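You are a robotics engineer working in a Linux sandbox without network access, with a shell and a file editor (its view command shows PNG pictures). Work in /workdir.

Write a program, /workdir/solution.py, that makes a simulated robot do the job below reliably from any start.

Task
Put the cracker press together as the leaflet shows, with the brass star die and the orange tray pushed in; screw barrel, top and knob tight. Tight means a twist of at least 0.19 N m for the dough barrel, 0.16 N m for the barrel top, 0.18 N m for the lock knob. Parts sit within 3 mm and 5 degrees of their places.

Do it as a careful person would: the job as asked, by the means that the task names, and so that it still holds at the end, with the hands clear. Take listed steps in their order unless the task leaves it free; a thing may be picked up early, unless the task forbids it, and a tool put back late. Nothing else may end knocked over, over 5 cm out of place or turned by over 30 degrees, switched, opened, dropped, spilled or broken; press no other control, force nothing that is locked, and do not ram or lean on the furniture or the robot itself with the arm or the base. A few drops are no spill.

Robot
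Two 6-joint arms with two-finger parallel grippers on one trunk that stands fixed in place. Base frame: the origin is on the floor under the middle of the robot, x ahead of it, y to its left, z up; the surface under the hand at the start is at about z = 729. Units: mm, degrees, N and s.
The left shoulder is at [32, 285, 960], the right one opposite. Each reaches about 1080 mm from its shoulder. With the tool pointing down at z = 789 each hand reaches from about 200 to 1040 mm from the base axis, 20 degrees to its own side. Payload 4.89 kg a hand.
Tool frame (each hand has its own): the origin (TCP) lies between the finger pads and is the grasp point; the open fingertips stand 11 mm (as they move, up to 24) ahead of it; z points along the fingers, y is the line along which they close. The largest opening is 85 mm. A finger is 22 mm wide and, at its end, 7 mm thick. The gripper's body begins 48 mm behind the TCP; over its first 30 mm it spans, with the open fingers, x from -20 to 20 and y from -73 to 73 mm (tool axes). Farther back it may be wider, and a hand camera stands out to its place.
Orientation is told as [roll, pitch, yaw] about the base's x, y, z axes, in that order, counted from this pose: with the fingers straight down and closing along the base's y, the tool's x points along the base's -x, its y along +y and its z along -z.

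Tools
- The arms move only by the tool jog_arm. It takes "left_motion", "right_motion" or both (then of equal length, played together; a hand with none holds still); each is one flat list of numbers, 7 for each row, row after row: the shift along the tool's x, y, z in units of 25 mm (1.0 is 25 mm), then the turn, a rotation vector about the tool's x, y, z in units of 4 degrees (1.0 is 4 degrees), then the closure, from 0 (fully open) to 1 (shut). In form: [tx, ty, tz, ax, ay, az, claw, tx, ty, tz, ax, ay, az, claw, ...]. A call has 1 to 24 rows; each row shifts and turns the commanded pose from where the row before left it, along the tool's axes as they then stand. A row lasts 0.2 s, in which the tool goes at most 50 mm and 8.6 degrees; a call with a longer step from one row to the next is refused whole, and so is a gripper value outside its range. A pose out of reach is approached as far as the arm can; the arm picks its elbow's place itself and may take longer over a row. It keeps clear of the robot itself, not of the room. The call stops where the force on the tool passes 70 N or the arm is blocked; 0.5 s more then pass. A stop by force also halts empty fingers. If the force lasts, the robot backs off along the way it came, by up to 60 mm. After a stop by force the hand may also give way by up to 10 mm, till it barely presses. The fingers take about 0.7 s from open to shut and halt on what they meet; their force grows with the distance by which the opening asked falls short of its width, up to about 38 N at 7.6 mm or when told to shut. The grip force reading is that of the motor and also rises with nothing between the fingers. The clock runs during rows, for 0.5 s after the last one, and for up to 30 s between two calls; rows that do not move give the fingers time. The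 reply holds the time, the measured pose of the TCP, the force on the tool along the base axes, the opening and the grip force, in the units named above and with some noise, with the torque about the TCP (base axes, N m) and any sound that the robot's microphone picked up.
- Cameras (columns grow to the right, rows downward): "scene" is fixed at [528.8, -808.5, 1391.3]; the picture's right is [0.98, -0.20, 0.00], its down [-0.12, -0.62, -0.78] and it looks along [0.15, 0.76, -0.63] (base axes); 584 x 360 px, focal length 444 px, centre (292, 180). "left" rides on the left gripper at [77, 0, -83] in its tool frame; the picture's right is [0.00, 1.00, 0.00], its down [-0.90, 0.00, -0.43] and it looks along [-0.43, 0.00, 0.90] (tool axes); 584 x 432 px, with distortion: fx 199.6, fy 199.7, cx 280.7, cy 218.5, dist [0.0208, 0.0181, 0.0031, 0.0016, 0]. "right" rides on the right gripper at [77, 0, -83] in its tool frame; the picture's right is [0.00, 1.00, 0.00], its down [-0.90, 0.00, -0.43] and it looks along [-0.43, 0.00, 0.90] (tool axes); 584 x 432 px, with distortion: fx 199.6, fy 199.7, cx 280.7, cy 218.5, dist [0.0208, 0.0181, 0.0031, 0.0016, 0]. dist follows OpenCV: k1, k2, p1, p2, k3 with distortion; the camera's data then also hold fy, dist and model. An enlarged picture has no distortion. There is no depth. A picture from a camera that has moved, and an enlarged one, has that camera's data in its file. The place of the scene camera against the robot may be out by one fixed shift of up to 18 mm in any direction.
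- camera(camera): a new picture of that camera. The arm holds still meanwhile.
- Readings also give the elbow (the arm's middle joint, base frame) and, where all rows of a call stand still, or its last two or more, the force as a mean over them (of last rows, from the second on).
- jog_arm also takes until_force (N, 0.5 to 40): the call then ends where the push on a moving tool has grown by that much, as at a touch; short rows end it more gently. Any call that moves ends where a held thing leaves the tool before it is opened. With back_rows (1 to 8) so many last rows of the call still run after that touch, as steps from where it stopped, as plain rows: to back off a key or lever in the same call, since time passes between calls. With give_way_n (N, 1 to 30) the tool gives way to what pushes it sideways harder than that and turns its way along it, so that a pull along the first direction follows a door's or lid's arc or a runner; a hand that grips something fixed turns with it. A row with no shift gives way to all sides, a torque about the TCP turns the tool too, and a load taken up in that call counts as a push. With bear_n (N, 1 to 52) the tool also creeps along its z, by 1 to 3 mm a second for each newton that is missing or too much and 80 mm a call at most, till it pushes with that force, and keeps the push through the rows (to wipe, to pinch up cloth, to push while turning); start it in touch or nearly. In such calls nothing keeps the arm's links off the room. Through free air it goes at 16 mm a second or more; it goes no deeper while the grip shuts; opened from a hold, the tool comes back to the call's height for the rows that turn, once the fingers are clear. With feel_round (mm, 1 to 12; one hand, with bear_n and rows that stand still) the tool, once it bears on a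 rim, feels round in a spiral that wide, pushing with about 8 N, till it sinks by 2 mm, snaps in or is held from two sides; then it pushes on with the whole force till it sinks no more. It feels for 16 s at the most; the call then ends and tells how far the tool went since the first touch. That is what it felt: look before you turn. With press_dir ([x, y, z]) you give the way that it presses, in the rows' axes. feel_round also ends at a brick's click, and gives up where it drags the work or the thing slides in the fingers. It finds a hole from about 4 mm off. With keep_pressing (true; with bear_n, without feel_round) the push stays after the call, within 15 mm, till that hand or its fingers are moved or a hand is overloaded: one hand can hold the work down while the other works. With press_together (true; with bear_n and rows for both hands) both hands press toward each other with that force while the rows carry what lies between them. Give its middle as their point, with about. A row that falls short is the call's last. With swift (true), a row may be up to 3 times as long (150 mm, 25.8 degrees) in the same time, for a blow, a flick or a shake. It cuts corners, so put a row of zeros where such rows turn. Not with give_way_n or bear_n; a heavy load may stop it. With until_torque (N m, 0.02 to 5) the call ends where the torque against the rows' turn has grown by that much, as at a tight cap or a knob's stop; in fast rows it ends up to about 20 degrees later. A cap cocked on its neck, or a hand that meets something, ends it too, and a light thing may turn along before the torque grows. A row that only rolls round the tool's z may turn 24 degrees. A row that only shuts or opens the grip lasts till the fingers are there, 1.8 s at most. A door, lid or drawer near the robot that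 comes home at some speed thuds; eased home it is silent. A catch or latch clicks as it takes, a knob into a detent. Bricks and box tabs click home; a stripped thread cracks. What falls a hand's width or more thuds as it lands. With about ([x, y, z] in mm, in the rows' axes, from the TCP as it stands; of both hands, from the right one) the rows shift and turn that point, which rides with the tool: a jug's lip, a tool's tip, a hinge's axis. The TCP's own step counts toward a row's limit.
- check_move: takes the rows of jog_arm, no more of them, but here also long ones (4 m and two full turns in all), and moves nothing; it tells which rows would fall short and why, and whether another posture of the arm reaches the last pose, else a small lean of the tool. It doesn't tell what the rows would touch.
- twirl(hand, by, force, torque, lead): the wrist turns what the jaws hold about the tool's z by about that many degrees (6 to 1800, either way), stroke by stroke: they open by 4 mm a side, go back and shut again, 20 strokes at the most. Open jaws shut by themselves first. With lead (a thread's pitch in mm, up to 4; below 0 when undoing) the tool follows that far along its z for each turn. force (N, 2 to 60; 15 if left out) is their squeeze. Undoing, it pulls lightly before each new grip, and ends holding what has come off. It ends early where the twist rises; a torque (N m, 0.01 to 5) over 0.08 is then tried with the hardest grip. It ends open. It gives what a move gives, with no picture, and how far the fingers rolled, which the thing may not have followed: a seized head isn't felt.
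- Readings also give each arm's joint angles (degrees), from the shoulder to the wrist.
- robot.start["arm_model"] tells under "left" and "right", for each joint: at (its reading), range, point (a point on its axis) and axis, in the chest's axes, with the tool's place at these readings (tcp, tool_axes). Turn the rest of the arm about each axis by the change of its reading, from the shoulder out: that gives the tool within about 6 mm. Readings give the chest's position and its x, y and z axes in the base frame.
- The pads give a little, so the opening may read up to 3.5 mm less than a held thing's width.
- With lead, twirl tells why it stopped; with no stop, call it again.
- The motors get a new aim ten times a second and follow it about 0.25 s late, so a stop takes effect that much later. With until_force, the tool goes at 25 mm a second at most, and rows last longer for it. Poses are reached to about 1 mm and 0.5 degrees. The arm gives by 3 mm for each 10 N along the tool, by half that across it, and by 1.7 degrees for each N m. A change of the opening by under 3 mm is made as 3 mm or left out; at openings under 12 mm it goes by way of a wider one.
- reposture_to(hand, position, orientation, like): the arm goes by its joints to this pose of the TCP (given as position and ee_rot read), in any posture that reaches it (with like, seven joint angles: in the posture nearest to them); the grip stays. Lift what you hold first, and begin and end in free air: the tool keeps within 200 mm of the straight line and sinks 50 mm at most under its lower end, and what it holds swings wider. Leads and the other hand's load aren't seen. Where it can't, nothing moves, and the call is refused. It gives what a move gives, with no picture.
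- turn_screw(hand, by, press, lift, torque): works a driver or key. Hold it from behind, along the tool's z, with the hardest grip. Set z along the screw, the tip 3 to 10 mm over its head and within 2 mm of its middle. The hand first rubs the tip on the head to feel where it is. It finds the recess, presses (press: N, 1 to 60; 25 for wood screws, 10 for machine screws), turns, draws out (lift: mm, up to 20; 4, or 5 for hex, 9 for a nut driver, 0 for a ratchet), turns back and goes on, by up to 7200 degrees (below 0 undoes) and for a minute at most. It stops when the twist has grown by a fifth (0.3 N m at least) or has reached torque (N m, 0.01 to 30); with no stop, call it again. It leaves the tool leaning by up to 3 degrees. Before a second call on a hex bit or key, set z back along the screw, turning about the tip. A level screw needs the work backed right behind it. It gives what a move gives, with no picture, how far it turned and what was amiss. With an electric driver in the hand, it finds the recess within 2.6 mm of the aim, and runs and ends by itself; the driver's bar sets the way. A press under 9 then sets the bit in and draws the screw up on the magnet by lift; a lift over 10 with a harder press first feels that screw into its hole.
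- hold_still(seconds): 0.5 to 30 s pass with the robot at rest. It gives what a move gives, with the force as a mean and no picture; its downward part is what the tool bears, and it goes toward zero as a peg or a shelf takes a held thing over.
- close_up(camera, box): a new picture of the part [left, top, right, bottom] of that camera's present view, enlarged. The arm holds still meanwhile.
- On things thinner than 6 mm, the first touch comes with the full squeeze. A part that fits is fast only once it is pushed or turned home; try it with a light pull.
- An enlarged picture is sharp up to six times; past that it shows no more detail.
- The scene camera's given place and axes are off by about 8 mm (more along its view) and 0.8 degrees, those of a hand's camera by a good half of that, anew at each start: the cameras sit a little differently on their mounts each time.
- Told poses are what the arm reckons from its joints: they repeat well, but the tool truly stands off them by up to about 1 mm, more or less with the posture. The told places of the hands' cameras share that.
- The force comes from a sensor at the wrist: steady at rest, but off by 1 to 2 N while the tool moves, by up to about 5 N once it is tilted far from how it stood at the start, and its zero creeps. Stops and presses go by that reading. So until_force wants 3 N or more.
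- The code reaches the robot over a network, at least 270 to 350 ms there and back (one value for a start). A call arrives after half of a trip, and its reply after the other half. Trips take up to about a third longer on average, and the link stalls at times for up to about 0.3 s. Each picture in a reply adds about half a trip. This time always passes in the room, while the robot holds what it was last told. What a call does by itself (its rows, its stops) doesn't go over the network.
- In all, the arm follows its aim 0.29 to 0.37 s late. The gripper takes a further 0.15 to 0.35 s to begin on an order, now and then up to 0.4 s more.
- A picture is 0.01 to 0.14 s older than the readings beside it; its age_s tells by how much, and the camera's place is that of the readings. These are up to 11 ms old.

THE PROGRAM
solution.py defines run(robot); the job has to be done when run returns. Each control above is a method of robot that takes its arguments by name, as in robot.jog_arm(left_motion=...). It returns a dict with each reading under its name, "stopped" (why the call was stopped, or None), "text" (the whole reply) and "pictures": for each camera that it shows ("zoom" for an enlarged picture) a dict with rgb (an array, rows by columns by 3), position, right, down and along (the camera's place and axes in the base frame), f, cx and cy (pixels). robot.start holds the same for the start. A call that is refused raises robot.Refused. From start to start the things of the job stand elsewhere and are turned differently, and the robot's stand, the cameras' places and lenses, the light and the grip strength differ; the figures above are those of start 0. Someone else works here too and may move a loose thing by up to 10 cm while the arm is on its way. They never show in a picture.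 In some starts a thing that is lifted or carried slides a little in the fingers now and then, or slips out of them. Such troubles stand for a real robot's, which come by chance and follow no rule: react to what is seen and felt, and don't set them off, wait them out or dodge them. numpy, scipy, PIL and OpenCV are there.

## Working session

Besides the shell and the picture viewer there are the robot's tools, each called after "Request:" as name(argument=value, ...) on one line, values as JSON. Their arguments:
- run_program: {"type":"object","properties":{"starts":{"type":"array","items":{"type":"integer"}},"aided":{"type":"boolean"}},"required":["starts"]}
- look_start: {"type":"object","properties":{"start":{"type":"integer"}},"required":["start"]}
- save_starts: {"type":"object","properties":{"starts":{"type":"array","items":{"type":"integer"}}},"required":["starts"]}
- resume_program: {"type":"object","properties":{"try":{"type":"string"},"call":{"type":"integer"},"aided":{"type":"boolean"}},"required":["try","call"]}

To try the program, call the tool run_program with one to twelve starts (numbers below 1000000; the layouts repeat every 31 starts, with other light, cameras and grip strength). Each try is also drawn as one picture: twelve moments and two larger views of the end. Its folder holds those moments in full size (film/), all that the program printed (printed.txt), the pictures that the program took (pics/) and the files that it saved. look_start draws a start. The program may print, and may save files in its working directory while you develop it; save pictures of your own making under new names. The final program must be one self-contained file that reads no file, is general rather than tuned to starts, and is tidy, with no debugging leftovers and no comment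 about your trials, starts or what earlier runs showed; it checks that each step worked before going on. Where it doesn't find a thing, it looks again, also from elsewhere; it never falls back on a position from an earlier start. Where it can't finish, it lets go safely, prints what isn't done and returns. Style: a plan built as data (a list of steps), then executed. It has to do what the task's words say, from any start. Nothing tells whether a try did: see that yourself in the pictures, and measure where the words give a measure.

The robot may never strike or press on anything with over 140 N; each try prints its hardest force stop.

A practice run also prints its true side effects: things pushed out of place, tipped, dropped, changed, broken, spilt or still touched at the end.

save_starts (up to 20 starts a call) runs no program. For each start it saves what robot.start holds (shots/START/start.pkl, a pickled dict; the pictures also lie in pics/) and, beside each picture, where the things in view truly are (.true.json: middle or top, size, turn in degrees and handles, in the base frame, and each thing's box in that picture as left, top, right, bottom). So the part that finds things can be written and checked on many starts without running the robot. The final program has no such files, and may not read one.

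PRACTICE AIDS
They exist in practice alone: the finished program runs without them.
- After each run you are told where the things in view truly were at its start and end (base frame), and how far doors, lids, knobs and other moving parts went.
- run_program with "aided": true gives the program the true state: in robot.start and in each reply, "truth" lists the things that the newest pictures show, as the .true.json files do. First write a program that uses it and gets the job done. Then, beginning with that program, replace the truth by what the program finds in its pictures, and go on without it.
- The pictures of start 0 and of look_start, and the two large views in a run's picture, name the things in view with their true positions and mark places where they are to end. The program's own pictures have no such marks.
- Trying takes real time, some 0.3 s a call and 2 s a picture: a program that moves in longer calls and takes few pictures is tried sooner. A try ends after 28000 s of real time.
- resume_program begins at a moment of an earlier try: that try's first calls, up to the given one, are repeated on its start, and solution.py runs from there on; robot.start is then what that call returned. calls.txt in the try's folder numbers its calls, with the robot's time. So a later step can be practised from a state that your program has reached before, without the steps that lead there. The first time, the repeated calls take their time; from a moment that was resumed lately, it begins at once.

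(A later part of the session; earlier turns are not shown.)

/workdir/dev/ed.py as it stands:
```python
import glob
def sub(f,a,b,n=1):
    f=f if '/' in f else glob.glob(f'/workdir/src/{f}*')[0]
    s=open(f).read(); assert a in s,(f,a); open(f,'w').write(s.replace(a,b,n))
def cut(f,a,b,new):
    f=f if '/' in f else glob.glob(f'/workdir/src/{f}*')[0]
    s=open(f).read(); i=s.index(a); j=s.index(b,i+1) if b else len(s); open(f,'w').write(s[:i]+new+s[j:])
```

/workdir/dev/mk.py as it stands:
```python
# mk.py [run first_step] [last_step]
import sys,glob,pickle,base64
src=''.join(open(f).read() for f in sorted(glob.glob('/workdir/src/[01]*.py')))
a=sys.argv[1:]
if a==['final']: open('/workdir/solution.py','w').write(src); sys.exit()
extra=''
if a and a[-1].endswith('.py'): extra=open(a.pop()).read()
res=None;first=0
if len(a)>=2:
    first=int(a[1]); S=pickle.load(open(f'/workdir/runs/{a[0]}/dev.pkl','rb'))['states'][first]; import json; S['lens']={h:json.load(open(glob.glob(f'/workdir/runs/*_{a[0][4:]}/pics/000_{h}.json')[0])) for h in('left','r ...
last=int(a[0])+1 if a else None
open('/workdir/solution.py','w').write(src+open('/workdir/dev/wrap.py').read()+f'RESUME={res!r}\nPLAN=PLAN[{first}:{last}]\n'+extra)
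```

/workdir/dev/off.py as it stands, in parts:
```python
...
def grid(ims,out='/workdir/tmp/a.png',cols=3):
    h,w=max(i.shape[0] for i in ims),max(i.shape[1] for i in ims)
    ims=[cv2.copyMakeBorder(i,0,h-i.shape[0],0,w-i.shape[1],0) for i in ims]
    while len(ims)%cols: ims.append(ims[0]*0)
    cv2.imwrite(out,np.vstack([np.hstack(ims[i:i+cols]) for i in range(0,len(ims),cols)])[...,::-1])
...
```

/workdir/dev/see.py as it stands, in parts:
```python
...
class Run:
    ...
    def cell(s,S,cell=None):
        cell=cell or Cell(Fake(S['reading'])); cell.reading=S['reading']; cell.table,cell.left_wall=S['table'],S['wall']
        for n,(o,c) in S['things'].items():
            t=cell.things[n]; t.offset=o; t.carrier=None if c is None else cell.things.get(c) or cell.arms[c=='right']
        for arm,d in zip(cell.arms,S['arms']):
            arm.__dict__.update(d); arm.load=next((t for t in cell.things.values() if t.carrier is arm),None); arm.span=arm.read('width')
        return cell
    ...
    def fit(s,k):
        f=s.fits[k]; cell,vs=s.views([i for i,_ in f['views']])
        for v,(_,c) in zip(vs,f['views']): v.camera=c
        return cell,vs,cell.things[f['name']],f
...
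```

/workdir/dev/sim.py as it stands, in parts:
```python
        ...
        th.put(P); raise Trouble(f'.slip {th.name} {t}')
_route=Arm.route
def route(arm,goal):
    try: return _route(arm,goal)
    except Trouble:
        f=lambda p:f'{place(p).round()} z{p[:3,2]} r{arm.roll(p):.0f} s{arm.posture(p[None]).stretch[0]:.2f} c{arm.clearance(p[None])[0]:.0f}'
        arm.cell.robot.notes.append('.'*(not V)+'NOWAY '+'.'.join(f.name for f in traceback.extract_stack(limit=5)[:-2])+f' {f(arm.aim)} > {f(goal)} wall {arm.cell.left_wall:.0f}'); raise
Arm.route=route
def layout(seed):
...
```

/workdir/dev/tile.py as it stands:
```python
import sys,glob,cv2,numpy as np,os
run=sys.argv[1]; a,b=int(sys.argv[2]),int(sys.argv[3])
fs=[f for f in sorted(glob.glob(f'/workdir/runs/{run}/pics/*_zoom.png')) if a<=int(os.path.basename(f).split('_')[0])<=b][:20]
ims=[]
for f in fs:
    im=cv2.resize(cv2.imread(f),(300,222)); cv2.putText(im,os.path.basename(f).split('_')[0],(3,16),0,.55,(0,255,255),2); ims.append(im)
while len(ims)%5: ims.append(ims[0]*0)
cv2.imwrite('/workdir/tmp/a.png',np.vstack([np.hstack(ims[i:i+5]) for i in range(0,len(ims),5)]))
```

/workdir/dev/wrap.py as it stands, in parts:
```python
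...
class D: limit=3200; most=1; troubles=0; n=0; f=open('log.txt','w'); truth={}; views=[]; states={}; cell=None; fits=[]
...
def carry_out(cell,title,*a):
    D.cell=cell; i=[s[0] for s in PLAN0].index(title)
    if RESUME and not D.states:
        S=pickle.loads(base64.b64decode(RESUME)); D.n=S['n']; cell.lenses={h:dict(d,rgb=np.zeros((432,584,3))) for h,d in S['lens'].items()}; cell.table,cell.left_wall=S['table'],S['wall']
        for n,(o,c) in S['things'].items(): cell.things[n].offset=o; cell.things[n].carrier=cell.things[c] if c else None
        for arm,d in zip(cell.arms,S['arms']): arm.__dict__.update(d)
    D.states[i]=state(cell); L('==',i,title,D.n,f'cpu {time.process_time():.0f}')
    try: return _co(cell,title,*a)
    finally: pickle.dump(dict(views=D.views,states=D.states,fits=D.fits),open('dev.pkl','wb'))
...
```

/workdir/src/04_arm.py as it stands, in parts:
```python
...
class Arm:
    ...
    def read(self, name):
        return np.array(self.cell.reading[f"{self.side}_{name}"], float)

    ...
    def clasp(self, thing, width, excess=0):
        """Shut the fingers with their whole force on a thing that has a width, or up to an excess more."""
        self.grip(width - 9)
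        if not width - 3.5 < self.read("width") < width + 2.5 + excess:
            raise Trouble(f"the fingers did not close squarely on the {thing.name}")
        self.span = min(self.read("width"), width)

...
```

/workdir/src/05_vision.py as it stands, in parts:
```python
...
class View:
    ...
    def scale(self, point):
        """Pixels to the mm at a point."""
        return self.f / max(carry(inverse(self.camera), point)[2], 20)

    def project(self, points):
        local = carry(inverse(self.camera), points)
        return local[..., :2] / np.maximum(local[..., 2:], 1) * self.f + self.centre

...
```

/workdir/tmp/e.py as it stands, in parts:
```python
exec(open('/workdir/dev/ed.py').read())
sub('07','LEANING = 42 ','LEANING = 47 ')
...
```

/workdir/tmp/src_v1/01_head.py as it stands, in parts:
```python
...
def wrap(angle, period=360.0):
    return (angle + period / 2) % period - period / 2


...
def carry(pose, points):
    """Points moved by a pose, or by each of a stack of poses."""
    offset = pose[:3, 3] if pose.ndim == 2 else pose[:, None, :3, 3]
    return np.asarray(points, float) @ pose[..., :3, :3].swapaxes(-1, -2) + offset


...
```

Request:
run_program(starts=[28,29,5], aided=true)

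```text
start 28: the program ran to its end; ended at 341 s after 118 calls; force stops 0; side effects: none; picture: runs/049_start28/film.png
truly, at the start (base frame, mm): press stand middle [740.0, -70.0, 771.0], turned -84.0 degrees; catch tray middle [843.0, 224.0, 742.0], turned 55.0 degrees; star die middle [882.0, 33.0, 736.0], turned 149.0 degrees; plunger middle [729.0, 92.0, 799.0], turned -84.0 degrees; plunger handle middle [583.0, -369.0, 741.0], turned -119.0 degrees; dough barrel middle [898.0, -314.0, 751.0], turned -20.0 degrees; barrel top middle [724.0, -384.0, 744.0], turned 116.0 degrees; lock knob middle [776.0, -271.0, 742.0], turned -13.0 degrees; press parts board middle [708.0, -287.0, 729.0], turned -97.0 degrees; brown mailer left inner wall middle [661.0, -589.0, 727.0], turned to 0.0 degrees (shut 90.0, open 0.0); ribbon die middle [658.0, 197.0, 740.0], turned -73.0 degrees; brown mailer left wall top middle [659.0, -619.0, 727.0], turned to 0.0 degrees (shut 90.0, open 0.0); press parts board middle [741.0, 140.0, 729.0], turned -98.0 degrees; brown mailer left front ear middle [571.0, -648.0, 727.0], turned to -0.0 degrees (shut 90.0, open 0.0); brown mailer left outer wall middle [658.0, -648.0, 727.0], turned to 0.0 degrees (shut 90.0, open 0.0); brown mailer left back ear middle [745.0, -655.0, 727.0], turned to 0.0 degrees (shut 90.0, open 0.0)
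truly, at the end (base frame, mm): press stand middle [740.0, -70.0, 771.0], turned -84.0 degrees; catch tray middle [843.0, 224.0, 742.0], turned 55.0 degrees; star die middle [600.0, -334.0, 740.0], turned 61.0 degrees; plunger middle [729.0, 92.0, 799.0], turned -84.0 degrees; plunger handle middle [633.0, -236.0, 741.0], turned -60.0 degrees; dough barrel middle [898.0, -314.0, 751.0], turned -20.0 degrees; barrel top middle [724.0, -384.0, 744.0], turned 116.0 degrees; lock knob middle [776.0, -271.0, 742.0], turned -13.0 degrees; ribbon die middle [658.0, 197.0, 740.0], turned -73.0 degrees; press parts board middle [708.0, -287.0, 729.0], turned -97.0 degrees
truly, parts that move: brown mailer left inner wall turns from 90 (shut) to 0 (open) degrees: 0 at the start, 0 to 0 on the way, 0 at the end; brown mailer left wall top turns from 90 (shut) to 0 (open) degrees: 0 at the start, 0 to 0 on the way, 0 at the end; brown mailer left front ear turns from 90 (shut) to 0 (open) degrees: -0 at the start, -0 to -0 on the way, -0 at the end; brown mailer left outer wall turns from 90 (shut) to 0 (open) degrees: 0 at the start, 0 to 0 on the way, 0 at the end; brown mailer left back ear turns from 90 (shut) to 0 (open) degrees: 0 at the start, 0 to 0 on the way, 0 at the end; brown mailer front wall turns from 90 (shut) to 0 (open) degrees: 0 at the start, 0 to 0 on the way, 0 at the end; brown mailer left lid wing turns from 90 (shut) to 0 (open) degrees: 0 at the start, 0 to 0 on the way, 0 at the end
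The press is assembled.

start 29: the program ran to its end; ended at 507 s after 177 calls; force stops 0; side effects: none; picture: runs/049_start29/film.png
truly, at the start (base frame, mm): press stand middle [660.0, -10.0, 771.0], turned -8.0 degrees; catch tray middle [715.0, 269.0, 742.0], turned 10.0 degrees; star die middle [851.0, 91.0, 736.0], turned -149.0 degrees; plunger middle [835.0, 230.0, 798.0], turned 108.0 degrees; plunger handle middle [604.0, -295.0, 741.0], turned 92.0 degrees; dough barrel middle [839.0, -233.0, 757.0], turned -4.0 degrees; barrel top middle [698.0, -205.0, 744.0], turned 85.0 degrees; lock knob middle [640.0, -135.0, 741.0], turned 154.0 degrees; ribbon die middle [610.0, 238.0, 739.0], turned -63.0 degrees; press parts board middle [702.0, 196.0, 729.0], turned -88.0 degrees; press parts board middle [718.0, -223.0, 729.0], turned -84.0 degrees; brown mailer left inner wall middle [684.0, -551.0, 726.0], turned to 0.0 degrees (shut 90.0, open 0.0); brown mailer left wall top middle [685.0, -580.0, 726.0], turned to 0.0 degrees (shut 90.0, open 0.0); brown mailer left front ear middle [600.0, -615.0, 726.0], turned to -0.0 degrees (shut 90.0, open 0.0); brown mailer left outer wall middle [686.0, -610.0, 726.0], turned to 0.0 degrees (shut 90.0, open 0.0); brown mailer left back ear middle [773.0, -610.0, 726.0], turned to 0.0 degrees (shut 90.0, open 0.0)
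truly, at the end (base frame, mm): press stand middle [643.0, -10.0, 771.0], turned -8.0 degrees; catch tray middle [715.0, 269.0, 742.0], turned 10.0 degrees; star die middle [610.0, -175.0, 739.0], turned 120.0 degrees; plunger middle [835.0, 230.0, 798.0], turned 108.0 degrees; plunger handle middle [791.0, -11.0, 733.0], turned 0.0 degrees; dough barrel middle [839.0, -237.0, 757.0], turned -63.0 degrees; barrel top middle [698.0, -205.0, 744.0], turned 85.0 degrees; lock knob middle [608.0, 87.0, 739.0], turned -126.0 degrees; ribbon die middle [610.0, 238.0, 739.0], turned -63.0 degrees
truly, parts that move: brown mailer left inner wall turns from 90 (shut) to 0 (open) degrees: 0 at the start, 0 to 0 on the way, 0 at the end; brown mailer left wall top turns from 90 (shut) to 0 (open) degrees: 0 at the start, 0 to 0 on the way, 0 at the end; brown mailer left front ear turns from 90 (shut) to 0 (open) degrees: -0 at the start, -0 to -0 on the way, -0 at the end; brown mailer left outer wall turns from 90 (shut) to 0 (open) degrees: 0 at the start, 0 to 0 on the way, 0 at the end; brown mailer left back ear turns from 90 (shut) to 0 (open) degrees: 0 at the start, 0 to 0 on the way, 0 at the end; brown mailer front wall turns from 90 (shut) to 0 (open) degrees: 0 at the start, 0 to 0 on the way, 0 at the end; brown mailer left lid wing turns from 90 (shut) to 0 (open) degrees: 0 at the start, 0 to 0 on the way, 0 at the end
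stand: the knob slipped out of the fingers
refetch handle: the handle slipped out of the fingers
The press is assembled.

start 5: the program ran to its end; ended at 635 s after 215 calls; force stops 0; side effects: none; picture: runs/049_start5/film.png
truly, at the start (base frame, mm): press stand middle [800.0, -126.0, 774.0], turned 13.0 degrees; catch tray middle [840.0, 196.0, 744.0], turned -92.0 degrees; star die middle [667.0, 19.0, 743.0], turned 49.0 degrees; plunger middle [895.0, 13.0, 802.0], turned 101.0 degrees; plunger handle middle [628.0, -206.0, 743.0], turned 112.0 degrees; dough barrel middle [580.0, -371.0, 758.0], turned -135.0 degrees; barrel top middle [831.0, -270.0, 747.0], turned 88.0 degrees; lock knob middle [598.0, -303.0, 745.0], turned -120.0 degrees; ribbon die middle [694.0, 156.0, 743.0], turned -74.0 degrees; press parts board middle [728.0, -329.0, 732.0], turned -97.0 degrees; press parts board middle [776.0, 98.0, 732.0], turned -99.0 degrees; brown mailer left inner wall middle [651.0, -638.0, 730.0], turned to 0.0 degrees (shut 90.0, open 0.0); brown mailer left front ear middle [557.0, -689.0, 730.0], turned to -0.0 degrees (shut 90.0, open 0.0); brown mailer left wall top middle [647.0, -667.0, 730.0], turned to 0.0 degrees (shut 90.0, open 0.0)
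truly, at the end (base frame, mm): press stand middle [707.0, -104.0, 774.0], turned 13.0 degrees; catch tray middle [840.0, 196.0, 744.0], turned -93.0 degrees; star die middle [668.0, 54.0, 743.0], turned -90.0 degrees; plunger middle [895.0, 13.0, 802.0], turned 101.0 degrees; plunger handle middle [675.0, -264.0, 744.0], turned -30.0 degrees; dough barrel middle [572.0, -363.0, 758.0], turned 118.0 degrees; barrel top middle [812.0, -300.0, 747.0], turned 92.0 degrees; lock knob middle [748.0, 63.0, 745.0], turned -109.0 degrees
truly, parts that move: brown mailer left inner wall turns from 90 (shut) to 0 (open) degrees: 0 at the start, 0 to 0 on the way, 0 at the end; brown mailer left front ear turns from 90 (shut) to 0 (open) degrees: -0 at the start, -0 to -0 on the way, -0 at the end; brown mailer left wall top turns from 90 (shut) to 0 (open) degrees: 0 at the start, 0 to 0 on the way, 0 at the end; brown mailer left outer wall turns from 90 (shut) to 0 (open) degrees: 0 at the start, 0 to 0 on the way, 0 at the end; brown mailer left back ear turns from 90 (shut) to 0 (open) degrees: 0 at the start, 0 to 0 on the way, 0 at the end; brown mailer left lid wing turns from 90 (shut) to 0 (open) degrees: 0 at the start, 0 to 0 on the way, 0 at the end
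The press is assembled.
```

```bash
cd /workdir && cat tmp/sim1.txt; for r in runs/049*; do echo; echo $r; grep -h '^!!\|^==\|clasp\|# *[0-9]* take\|shove' $r/log.txt | sed 's/  */ /g; s/\[ /[/g' | awk '/clasp/{print "clasp",$(NF-1); next} /^==/{print "==",$3,$4; next} /shove/{print "shove";next} / take /{for(i=1;i<NF;i++) if($i=="tilt"){t=$(i+1);break}; if(n++%2) print "tilt",t; next} {print}' | cut -c1-170 | paste -sd' ' | sed 's/== /\n/g; s/the fingers did not close squarely on the/NOTSQ/g'; done
```

```text
88 FAIL put the plunger in the barrel | HIT -4 set_down.set_down.glide; HIT -4 set_down.let_go.grip; HIT -2 set_down.let_go.glide
111 ok | shove ('handle', 38, 884, (-1, 'right board'))
112 ok | the left arm finds no free way x5
115 ok | HIT -4 set_down.set_down.glide; HIT -4 set_down.let_go.grip; HIT -2 set_down.let_go.glide
144 FAIL put the plunger in the barrel | the left arm finds no free way x7
2 of 100 failed; cpu 22.6 48.0

runs/049_start28

survey the 
stand 56 
upset handle tilt 0.0 clasp 23.9 
refetch handle tilt 7.8 clasp 23.9 !! FETCHED handle 
upset star tilt 13.7 clasp 39.6 !! None

runs/049_start29

survey the 
stand 56 tilt 0.0 clasp 27.2 !! the knob slipped out of the fingers tilt 0.0 clasp 63.6 
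upset handle tilt 0.0 clasp 24.1 
refetch handle tilt 0.0 clasp 24.1 !! FETCHED handle !! the handle slipped out of the fingers tilt 0.1 clasp 24.1 !! FETCHED handle 
upset star tilt 15.8 clasp 39.2 !! None

runs/049_start5

survey the 
stand 56 tilt 0.0 clasp 63.7 
upset handle tilt 7.1 clasp 24.0 
refetch handle tilt 4.9 clasp 24.0 !! FETCHED handle 
upset star tilt 0.0 clasp 39.7 
refetch star tilt 0.1 clasp 39.7 !! FETCHED star die 
upset knob tilt 0.0 clasp 28.2 
refetch knob tilt 89.8 clasp 27.5 !! FETCHED knob 
upset top tilt 0.0 clasp 53.1 
refetch top tilt 89.9 clasp 53.1 !! FETCHED top !! None
```

```bash
cd /workdir && for r in 045_start28 045_start29; do grep -n -B2 -A6 '^!! the handle slipped' runs/$r/log.txt | sed 's/  */ /g' | cut -c1-130 | head -12; done; V=1 PM=0.2 PS=0.25 python dev/sim.py 88,112,144, | cut -c1-1100
```

```text
475-438 1166s r clasp.grip 1 [ 582.4 -367.6 34.7] [ 0.3 0. 60.8] F [-0.2 0.5 0.6] Tz 0.03 w 23.9 29.8 
476-439 1169s r pick_up.glide 12 [ 582.7 -367.8 74.7] [ 0.2 0. 60.8] F [-0.7 0.4 -0.3] Tz 0.01 w 14.4 stopped in row 9 (right hand
477:!! the handle slipped out of the fingers
478-440 1170s r let_go.grip 1 [ 582.8 -367.8 75.1] [ 0.2 0. 60.8] F [-0.7 0.2 -0.1] Tz 0.0 w 27.6 
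479-441 1173s r let_go.glide 8 [ 582.8 -367.7 124.6] [ 0.2 0. 60.8] F [-0.6 0.3 0.3] Tz 0.01 w 27.6 
480-442 1177s r park.travel 13 [ 430.2 -400.2 354.9] [ 0. 0.1 -0.1] F [-0.2 0.5 0. ] Tz 0.02 w 27.6 
481-443 1182s r face.travel 21 [666.5 32.3 220.4] [-34.2 2.5 52. ] F [-0.4 -0.9 1.4] Tz 0.16 w 27.6 
482-445 1188s r face.travel 24 [ 808.5 -180.9 219.7] [35.2 5.8 11.4] F [0.2 0.5 0.8] Tz 0.0 w 27.6 
483-446 1189s r face.travel 1 [ 808.4 -181.1 216.7] [35.1 5.8 11.4] F [-0.3 0.4 0.6] Tz -0.02 w 27.6 
534-499 1254s r pick_up.glide 12 [ 604.2 -299.4 86.7] [ 0. 14.9 -88.1] F [-0.3 0.1 -1.6] Tz -0.04 w 24.1 
535-500 1256s r insert.travel 24 [ 607.5 -285.2 156.5] [ 0.2 14.8 -88.5] F [ 0.4 -0.2 -0.5] Tz 0.0 w 14.3 stopped in row 5 (right 
536:!! the handle slipped out of the fingers
537-501 1257s r let_go.grip 1 [ 607.4 -285. 156.4] [ 0.2 14.9 -88.5] F [-0.2 0.1 -0.6] Tz -0.02 w 27.2 
538-502 1259s r let_go.glide 8 [ 607.5 -297.9 205.1] [ 0.2 14.9 -88.6] F [ 0.1 0.2 -0.8] Tz -0.03 w 27.2 
539-503 1265s r park.travel 23 [ 429.7 -399.7 355. ] [0.1 0.1 0.1] F [ 0.6 -0.2 -0.3] Tz -0.01 w 27.2 
540-504 1270s l face.travel 19 [786.5 103.6 232.7] [-29.7 -9.3 -18.6] F [-1.7 -0.7 1.5] Tz 0.16 w 66.4 
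541-506 1276s l face.travel 22 [681.7 -97.9 220.1] [ 34.5 2.5 -52.6] F [ 0.6 -0.3 -1.6] Tz 0.1 w 66.4 
542- #171 pin_down stand q 0.80 [755.8 2.8 46.2] tilt 0.0 yaw 5.3 err [ 0.8 -0.2 0.2] true tilt 0 yaw 5.0
88 FAIL put the plunger in the barrel | .moved tray; .slip barrel 94; .moved barrel x2; .moved plunger x3; .take plunger r70 x2; .down plunger x2; .slip plunger 97 x3; .take plunger r122 skew; HIT -4 set_down.set_down.glide; HIT -4 set_down.let_go.grip; HIT -2 set_down.let_go.glide; .slip plunger 0 x2
112 ok | .moved barrel; .slip plunger 97; .take plunger l168; .down plunger x2; .slip plunger 0; .slip top 0; .take knob r76; .slip knob 90; the left arm finds no free way x5; .moved knob; .take knob r177 skew pinch; .down knob; .take knob r64
144 FAIL put the plunger in the barrel | .moved tray x3; .down tray; .slip plunger 97; .take plunger l149; the left arm finds no free way x7
2 of 3 failed; cpu 33.3 44.0
```

```bash
cd /workdir && python - <<'E'
exec(open('dev/ed.py').read())
sub('dev/wrap.py',"for arm,d in zip(cell.arms,S['arms']): arm.__dict__.update(d)\n    D.states","for arm,d in zip(cell.arms,S['arms']): arm.mount,arm.cast=d['mount'],d['cast']\n    D.states")
s=open('dev/sim.py').read().replace('_route=Arm.route','_route=Arm.travel').replace('Arm.route=route','Arm.travel=route').replace("    except Trouble:\n        f=lambda","    except Trouble as e:\n        if 'free way' not in str(e): raise\n        f=lambda"); open('dev/sim.py','w').write(s)
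E
V=1 PM=0.2 PS=0.25 python dev/sim.py 112,144, | cut -c1-1300; python dev/mk.py 045_start29 9 9
```

```text
112 ok | .moved barrel; .slip plunger 97; .take plunger l168; .down plunger x2; .slip plunger 0; .slip top 0; .take knob r76; .slip knob 90; NOWAY pick_up.pick_up.take [922.  37. 892.] z[ 0.35  0.29 -0.89] r-17 s0.98 c50 > [948. 140. 787.] z[-0.01 -0.7  -0.71] r-92 s0.96 c12 wall 748; the left arm finds no free way x5; NOWAY pick_up.pick_up.take [919.  36. 891.] z[ 0.37  0.28 -0.89] r-11 s0.97 c50 > [948. 140. 787.] z[-0.01 -0.7  -0.71] r-92 s0.96 c12 wall 748; NOWAY pick_up.pick_up.take [907.  30. 887.] z[ 0.44  0.29 -0.85] r-6 s0.95 c36 > [948. 140. 787.] z[-0.01 -0.7  -0.71] r-92 s0.96 c12 wall 748; NOWAY pick_up.pick_up.take [873.  53. 881.] z[ 0.39  0.42 -0.82] r-119 s0.92 c36 > [948. 140. 787.] z[-0.01 -0.7  -0.71] r-92 s0.96 c12 wall 748; NOWAY pick_up.pick_up.take [851. -20. 819.] z[ 0.62  0.47 -0.62] r71 s0.91 c38 > [948. 140. 787.] z[-0.01 -0.7  -0.71] r-92 s0.96 c12 wall 748; .moved knob; .take knob r177 skew pinch; .down knob; .take knob r64
144 FAIL put the plunger in the barrel | .moved tray x3; .down tray; .slip plunger 97; .take plunger l149; NOWAY mount.fetch.set_down [1016.  258.  817.] z[ 0.24 -0.32 -0.91] r73 s0.97 c10 > [656. 152. 826.] z[ 0.39 -0.   -0.92] r-13 s0.57 c55 wall 562; the left arm finds no free way x7; NOWAY free_hands.put_back.set_down [1016.  258.  817.] z[ 0.24 -0.32 -0.91] r73 s0.97 c10 > [616.  -6. 818.] z[-0.   -0.39 -0.92] r70 s0.66 c55 wall 562 x7; NOWAY <lambda>.carry_out.free_hands [1016.  258.  817.] z[ 0.24 -0.32 -0.91] r73 s0.97 c10 > [ 430.  335. 1080.] z[ 0.  0. -1.] r8 s0.54 c28 wall 562 x7; NOWAY locate.study.look_round [1016.  258.  817.] z[ 0.24 -0.32 -0.91] r73 s0.97 c10 > [ 430.  335. 1080.] z[ 0.  0. -1.] r8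 s0.54 c28 wall 562 x6
1 of 2 failed; cpu 39.9 45.0
resume 045_start29 call 483
```

Request:
resume_program(try="045_start29", call=503, aided=true)

```text
start 29: the program ran to its end; ended at 1362 s after 37 calls; force stops 0; side effects: none; picture: runs/050_start29/film.png
truly, at the start (base frame, mm): press stand middle [660.0, -10.0, 771.0], turned -8.0 degrees; catch tray middle [715.0, 269.0, 742.0], turned 10.0 degrees; star die middle [851.0, 91.0, 736.0], turned -149.0 degrees; plunger middle [835.0, 230.0, 798.0], turned 108.0 degrees; plunger handle middle [604.0, -295.0, 741.0], turned 92.0 degrees; dough barrel middle [839.0, -233.0, 757.0], turned -4.0 degrees; barrel top middle [698.0, -205.0, 744.0], turned 85.0 degrees; lock knob middle [640.0, -135.0, 741.0], turned 154.0 degrees; ribbon die middle [610.0, 238.0, 739.0], turned -63.0 degrees; press parts board middle [702.0, 196.0, 729.0], turned -88.0 degrees; press parts board middle [718.0, -223.0, 729.0], turned -84.0 degrees; brown mailer left inner wall middle [684.0, -551.0, 726.0], turned to 0.0 degrees (shut 90.0, open 0.0); brown mailer left wall top middle [685.0, -580.0, 726.0], turned to 0.0 degrees (shut 90.0, open 0.0); brown mailer left front ear middle [600.0, -615.0, 726.0], turned to -0.0 degrees (shut 90.0, open 0.0); brown mailer left outer wall middle [686.0, -610.0, 726.0], turned to 0.0 degrees (shut 90.0, open 0.0); brown mailer left back ear middle [773.0, -610.0, 726.0], turned to 0.0 degrees (shut 90.0, open 0.0)
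truly, at the end (base frame, mm): press stand middle [755.0, 3.0, 771.0], turned 5.0 degrees; catch tray middle [755.0, 4.0, 746.0], turned 5.0 degrees; star die middle [753.0, 23.0, 819.0], turned -174.0 degrees; plunger middle [753.0, 23.0, 891.0], turned 80.0 degrees; plunger handle middle [753.0, 22.0, 938.0], turned 80.0 degrees; dough barrel middle [753.0, 23.0, 856.0], turned 152.0 degrees; barrel top middle [753.0, 23.0, 905.0], turned -139.0 degrees; lock knob middle [640.0, -135.0, 741.0], turned 154.0 degrees; ribbon die middle [610.0, 238.0, 739.0], turned -63.0 degrees
truly, parts that move: brown mailer left inner wall turns from 90 (shut) to 0 (open) degrees: 0 at the start, 0 to 0 on the way, 0 at the end; brown mailer left wall top turns from 90 (shut) to 0 (open) degrees: 0 at the start, 0 to 0 on the way, 0 at the end; brown mailer left front ear turns from 90 (shut) to 0 (open) degrees: -0 at the start, -0 to -0 on the way, -0 at the end; brown mailer left outer wall turns from 90 (shut) to 0 (open) degrees: 0 at the start, 0 to 0 on the way, 0 at the end; brown mailer left back ear turns from 90 (shut) to 0 (open) degrees: 0 at the start, 0 to 0 on the way, 0 at the end; brown mailer left lid wing turns from 90 (shut) to 0 (open) degrees: 0 at the start, 0 to 0 on the way, 0 at the end; brown mailer front wall turns from 90 (shut) to 0 (open) degrees: 0 at the start, 0 to 0 on the way, 0 at the end
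The press is assembled.
```

```bash
cd /workdir && grep 'pin_down handle\|clasp\|confirm\|set_down.glide\|!!' runs/050_start29/log.txt | sed 's/  */ /g' | cut -c1-150;  python dev/mk.py 045_start28 9 9
```

```text
 #3 pin_down handle q 0.82 [ 590.4 -294.3 16.2] tilt 0.2 yaw 104.2 err [ 0.4 -0.3 0.1] true tilt 0 yaw 104.0
 #4 pin_down handle q 0.82 [ 590.4 -294.3 16.2] tilt 0.4 yaw 104.2 err [ 0.4 -0.3 0.1] true tilt 0 yaw 104.0
 #5 pin_down handle q 0.82 [ 590.4 -294.3 16.2] tilt 0.0 yaw 104.3 err [ 0.4 -0.3 0.1] true tilt 0 yaw 104.0
498 1306s r clasp.grip 1 [ 592. -298.6 37.3] [ 0. 14.7 -76.1] F [-0.2 0.2 -0.4] Tz -0.02 w 24.1 36.3 
 #13 confirm handle q 0.82 [754.4 21.5 213.2] tilt 0.0 yaw 80.1 err [ 1.4 -0.5 0.2] true tilt 0 yaw 80.0
!! None
resume 045_start28 call 424
```

Request:
resume_program(try="045_start28", call=442, aided=true)

```text
start 28: the program ran to its end; ended at 1275 s after 36 calls; force stops 0; side effects: none; picture: runs/051_start28/film.png
truly, at the start (base frame, mm): press stand middle [740.0, -70.0, 771.0], turned -84.0 degrees; catch tray middle [843.0, 224.0, 742.0], turned 55.0 degrees; star die middle [882.0, 33.0, 736.0], turned 149.0 degrees; plunger middle [729.0, 92.0, 799.0], turned -84.0 degrees; plunger handle middle [583.0, -369.0, 741.0], turned -119.0 degrees; dough barrel middle [898.0, -314.0, 751.0], turned -20.0 degrees; barrel top middle [724.0, -384.0, 744.0], turned 116.0 degrees; lock knob middle [776.0, -271.0, 742.0], turned -13.0 degrees; press parts board middle [708.0, -287.0, 729.0], turned -97.0 degrees; brown mailer left inner wall middle [661.0, -589.0, 727.0], turned to 0.0 degrees (shut 90.0, open 0.0); ribbon die middle [658.0, 197.0, 740.0], turned -73.0 degrees; brown mailer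 left wall top middle [659.0, -619.0, 727.0], turned to 0.0 degrees (shut 90.0, open 0.0); press parts board middle [741.0, 140.0, 729.0], turned -98.0 degrees; brown mailer left front ear middle [571.0, -648.0, 727.0], turned to -0.0 degrees (shut 90.0, open 0.0); brown mailer left outer wall middle [658.0, -648.0, 727.0], turned to 0.0 degrees (shut 90.0, open 0.0); brown mailer left back ear middle [745.0, -655.0, 727.0], turned to 0.0 degrees (shut 90.0, open 0.0)
truly, at the end (base frame, mm): press stand middle [740.0, -70.0, 771.0], turned -84.0 degrees; catch tray middle [741.0, -71.0, 746.0], turned -84.0 degrees; star die middle [760.0, -69.0, 820.0], turned 156.0 degrees; plunger middle [760.0, -68.0, 892.0], turned -93.0 degrees; plunger handle middle [761.0, -68.0, 938.0], turned 177.0 degrees; dough barrel middle [760.0, -68.0, 856.0], turned -127.0 degrees; barrel top middle [760.0, -68.0, 905.0], turned 108.0 degrees; lock knob middle [776.0, -271.0, 742.0], turned -13.0 degrees; ribbon die middle [658.0, 197.0, 740.0], turned -73.0 degrees; press parts board middle [708.0, -287.0, 729.0], turned -98.0 degrees
truly, parts that move: brown mailer left inner wall turns from 90 (shut) to 0 (open) degrees: 0 at the start, 0 to 0 on the way, 0 at the end; brown mailer left wall top turns from 90 (shut) to 0 (open) degrees: 0 at the start, 0 to 0 on the way, 0 at the end; brown mailer left front ear turns from 90 (shut) to 0 (open) degrees: -0 at the start, -0 to -0 on the way, -0 at the end; brown mailer left outer wall turns from 90 (shut) to 0 (open) degrees: 0 at the start, 0 to 0 on the way, 0 at the end; brown mailer left back ear turns from 90 (shut) to 0 (open) degrees: 0 at the start, 0 to 0 on the way, 0 at the end; brown mailer left lid wing turns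 from 90 (shut) to 0 (open) degrees: 0 at the start, 0 to 0 on the way, 0 at the end; brown mailer tuck flap turns from 90 (shut) to 0 (open) degrees: -0 at the start, -0 to -0 on the way, -0 at the end; brown mailer back wall turns from 90 (shut) to 0 (open) degrees: -0 at the start, -0 to -0 on the way, -0 at the end
The press is assembled.
```

```bash
cd /workdir && grep 'take handle\|clasp\|confirm\|set_down.glide\|!!' runs/051_start28/log.txt | sed 's/  */ /g' | cut -c1-150
```

```text
 #6 take handle q 0.86 [ 583.3 -368.1 15.7] tilt 0.0 yaw 61.1 err [0.3 1.9 0. ] true tilt 0 yaw -119.0
 #7 take handle q 0.84 [ 583.1 -368.4 16.1] tilt 0.0 yaw 61.1 err [0.1 1.6 0.4] true tilt 0 yaw -119.0
438 1214s r clasp.grip 1 [ 583.5 -368.5 34.4] [-0.1 0.1 61.2] F [0. 0.6 0.8] Tz 0.02 w 23.9 29.8 
 #13 confirm handle q 0.85 [760.9 -68.4 212.4] tilt 0.0 yaw -3.2 err [-0.1 -0.4 -0.3] true tilt 0 yaw 177.0
!! None
```

```bash
cd /workdir && for r in 044_start28 044_start29; do cat runs/$r/printed.txt | head -3; grep -n -i 'left the\|leaves\|slip\|lost' runs/$r/calls.txt | head -3 | cut -c1-200; done; sed -n '495,512p' runs/044_start29/calls.txt | cut -c1-140
```

```text
slide the tray in: the tray slipped out of the fingers
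set the top on the barrel: the top slipped out of the fingers
put the handle on the shank: the handle slipped out of the fingers
put the handle on the shank: the handle slipped out of the fingers
put the handle on the shank: the handle is not to be found
put the handle on the shank: the handle is not to be found
495 1264.2 s jog_arm
496 1264.5 s close_up
497 1265.0 s close_up
498 1267.7 s jog_arm
499 1268.0 s close_up
500 1268.4 s close_up
501 1275.3 s jog_arm
502 1275.6 s close_up
503 1276.0 s close_up
504 1279.1 s jog_arm
505 1279.4 s close_up
506 1280.0 s close_up
507 1283.2 s jog_arm
508 1283.5 s close_up
509 1284.0 s close_up
510 1286.9 s jog_arm
511 1287.2 s close_up
512 1287.7 s close_up
```

```bash
cd /workdir && awk '$1>=425 && $1<=495 {printf "%s%s ", $1, ($4=="close_up"?"c":"")}' runs/044_start29/calls.txt; python dev/tile.py 044_start29 435 490
```

```text
425 426 427 428c 429 430c 431 432c 433 434c 435 436c 437 438c 439 440c 441 442 443 444 445 446 447c 448 449c 450 451c 452 453c 454 455c 456 457c 458 459c 460 461 462 463 464 465 466c 467 468c 469 470c 471 472c 473 474c 475 476 477c 478c 479 480c 481c 482 483c 484c 485 486c 487c 488 489 490c 491c 492 493c 494c 495 
```

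View /workdir/tmp/a.png

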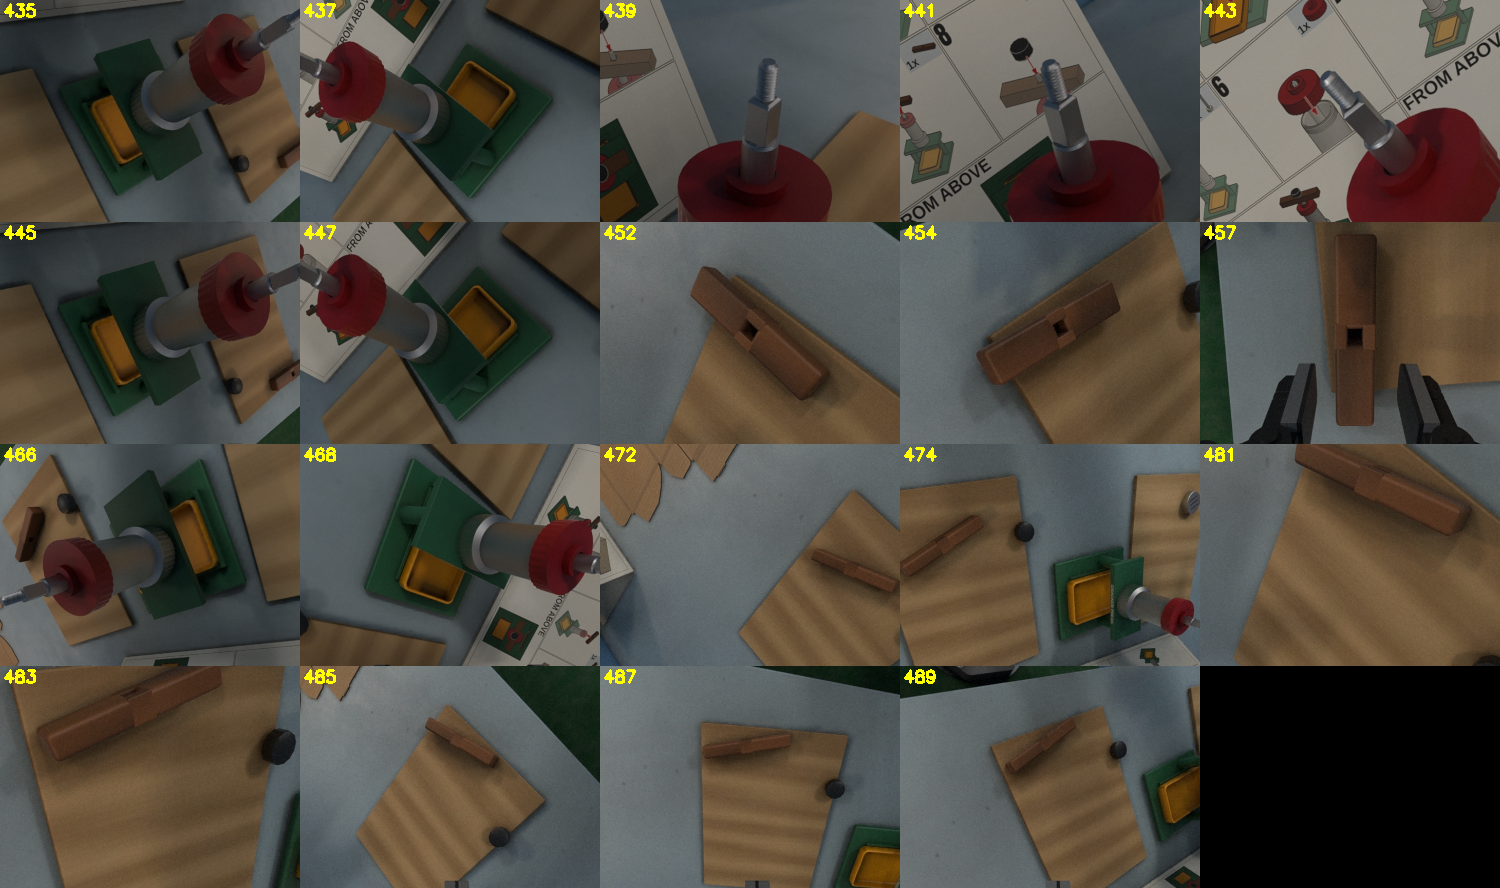

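```bash
cd /workdir && python dev/mk.py 045_start29 8 9
```

```text
resume 045_start29 call 473
```

Request:
resume_program(try="044_start29", call=445, aided=true)

```text
start 29: the program ran to its end; ended at 1369 s after 76 calls; force stops 0; side effects: none; picture: runs/052_start29/film.png
truly, at the start (base frame, mm): press stand middle [660.0, -10.0, 771.0], turned -8.0 degrees; catch tray middle [715.0, 269.0, 742.0], turned 10.0 degrees; star die middle [851.0, 91.0, 736.0], turned -149.0 degrees; plunger middle [835.0, 230.0, 798.0], turned 108.0 degrees; plunger handle middle [604.0, -295.0, 741.0], turned 92.0 degrees; dough barrel middle [839.0, -233.0, 757.0], turned -4.0 degrees; barrel top middle [698.0, -205.0, 744.0], turned 85.0 degrees; lock knob middle [640.0, -135.0, 741.0], turned 154.0 degrees; ribbon die middle [610.0, 238.0, 739.0], turned -63.0 degrees; press parts board middle [702.0, 196.0, 729.0], turned -88.0 degrees; press parts board middle [718.0, -223.0, 729.0], turned -84.0 degrees; brown mailer left inner wall middle [684.0, -551.0, 726.0], turned to 0.0 degrees (shut 90.0, open 0.0); brown mailer left wall top middle [685.0, -580.0, 726.0], turned to 0.0 degrees (shut 90.0, open 0.0); brown mailer left front ear middle [600.0, -615.0, 726.0], turned to -0.0 degrees (shut 90.0, open 0.0); brown mailer left outer wall middle [686.0, -610.0, 726.0], turned to 0.0 degrees (shut 90.0, open 0.0); brown mailer left back ear middle [773.0, -610.0, 726.0], turned to 0.0 degrees (shut 90.0, open 0.0)
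truly, at the end (base frame, mm): press stand middle [755.0, 3.0, 771.0], turned 5.0 degrees; catch tray middle [756.0, 4.0, 746.0], turned 5.0 degrees; star die middle [754.0, 23.0, 819.0], turned -115.0 degrees; plunger middle [754.0, 23.0, 891.0], turned 94.0 degrees; plunger handle middle [754.0, 23.0, 938.0], turned 4.0 degrees; dough barrel middle [753.0, 23.0, 856.0], turned 150.0 degrees; barrel top middle [753.0, 23.0, 905.0], turned 55.0 degrees; lock knob middle [640.0, -135.0, 741.0], turned 154.0 degrees; ribbon die middle [610.0, 238.0, 739.0], turned -63.0 degrees
truly, parts that move: brown mailer left inner wall turns from 90 (shut) to 0 (open) degrees: 0 at the start, 0 to 0 on the way, 0 at the end; brown mailer left wall top turns from 90 (shut) to 0 (open) degrees: 0 at the start, 0 to 0 on the way, 0 at the end; brown mailer left front ear turns from 90 (shut) to 0 (open) degrees: -0 at the start, -0 to -0 on the way, -0 at the end; brown mailer left outer wall turns from 90 (shut) to 0 (open) degrees: 0 at the start, 0 to 0 on the way, 0 at the end; brown mailer left back ear turns from 90 (shut) to 0 (open) degrees: 0 at the start, 0 to 0 on the way, 0 at the end; brown mailer left lid wing turns from 90 (shut) to 0 (open) degrees: 0 at the start, 0 to 0 on the way, 0 at the end; brown mailer front wall turns from 90 (shut) to 0 (open) degrees: 0 at the start, 0 to 0 on the way, 0 at the end
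The press is assembled.
```

```bash
cd /workdir && grep 'take handle\|clasp\|confirm\|set_down.glide\|measure_load\|!!' runs/052_start29/log.txt | sed 's/  */ /g' | cut -c1-150
```

```text
 #14 take handle q 0.87 [ 557.6 -288.4 12.6] tilt 89.9 yaw -73.9 err [ 0.6 -0.4 0.6] true tilt 90 yaw 106.0
 #15 take handle q 0.85 [ 557.5 -288.3 12.6] tilt 89.9 yaw -73.9 err [ 0.5 -0.3 0.6] true tilt 90 yaw 106.0
508 1252s r clasp.grip 1 [ 549. -258.8 41. ] [ -0.1 0. -73.7] F [ 0.2 -0.5 0.3] Tz -0.01 w 16.0 31.6 
 #16 measure_load handle q 0.91 [610. -17.6 63.8] tilt 47.0 yaw 89.8 err [-1. 0.4 0.8] true tilt 133 yaw -90.0
513 1269s r set_down.glide 12 [590.9 -47.9 45.2] [-43. 0.2 89.6] F [-1.1 0. -0.2] Tz 0.01 w 16.0 4 
514 1272s r set_down.glide 20 [591.1 -47.7 35.4] [-43.1 0. 89.6] F [-1.1 0. 0.5] Tz -0.01 w 16.0 3.5 stopped in row 12 (right hand): TOUCH
 #20 take handle q 0.84 [603.2 -16.7 7.1] tilt 0.0 yaw 90.8 err [ 0.2 1.3 -0.9] true tilt 180 yaw -89.0
 #21 take handle q 0.88 [603.2 -17.8 8.2] tilt 0.1 yaw 90.8 err [0.2 0.2 0.2] true tilt 180 yaw -89.0
527 1305s l clasp.grip 1 [603.2 -17.6 26.3] [-0.1 -0.3 91.1] F [ 0.7 -0.4 -0.1] Tz 0.0 w 24.1 38.8 
 #23 measure_load handle q 0.68 [754. 23.3 259.1] tilt 0.4 yaw -175.7 err [-0. 0.3 0. ] true tilt 180 yaw 4.0
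 #25 measure_load handle q 0.66 [754.1 23. 249.5] tilt 0.2 yaw -175.6 err [ 0.1 -0. 0.5] true tilt 180 yaw 4.0
 #27 confirm handle q 0.81 [754.8 22.3 212.9] tilt 0.0 yaw -175.7 err [ 0.8 -0.7 -0.2] true tilt 180 yaw 4.0
!! None
```

```bash
cd /workdir && cat > /tmp/d3.py <<'E'
__name__='x'
exec(open('/workdir/dev/see.py').read())
ims=[]
for run,k in (('050_start29',7),('052_start29',21),('052_start29',15)):
    cell,vs,th,f=Run(run).fit(k)
    for v in vs:
        m=carry(f['pose'],th.shape.middle); c=v.project(m); r=26*v.scale(m); kk=150/r
        M=np.array([[kk,0,150-kk*c[0]],[0,kk,150-kk*c[1]]])
        ims.append(cv2.warpAffine(np.clip(v.rgb*2.0,0,255).astype(np.uint8),M,(300,300),flags=cv2.INTER_CUBIC))
grid(ims,cols=3)
E
python /tmp/d3.py
```

```text
(no output)
```

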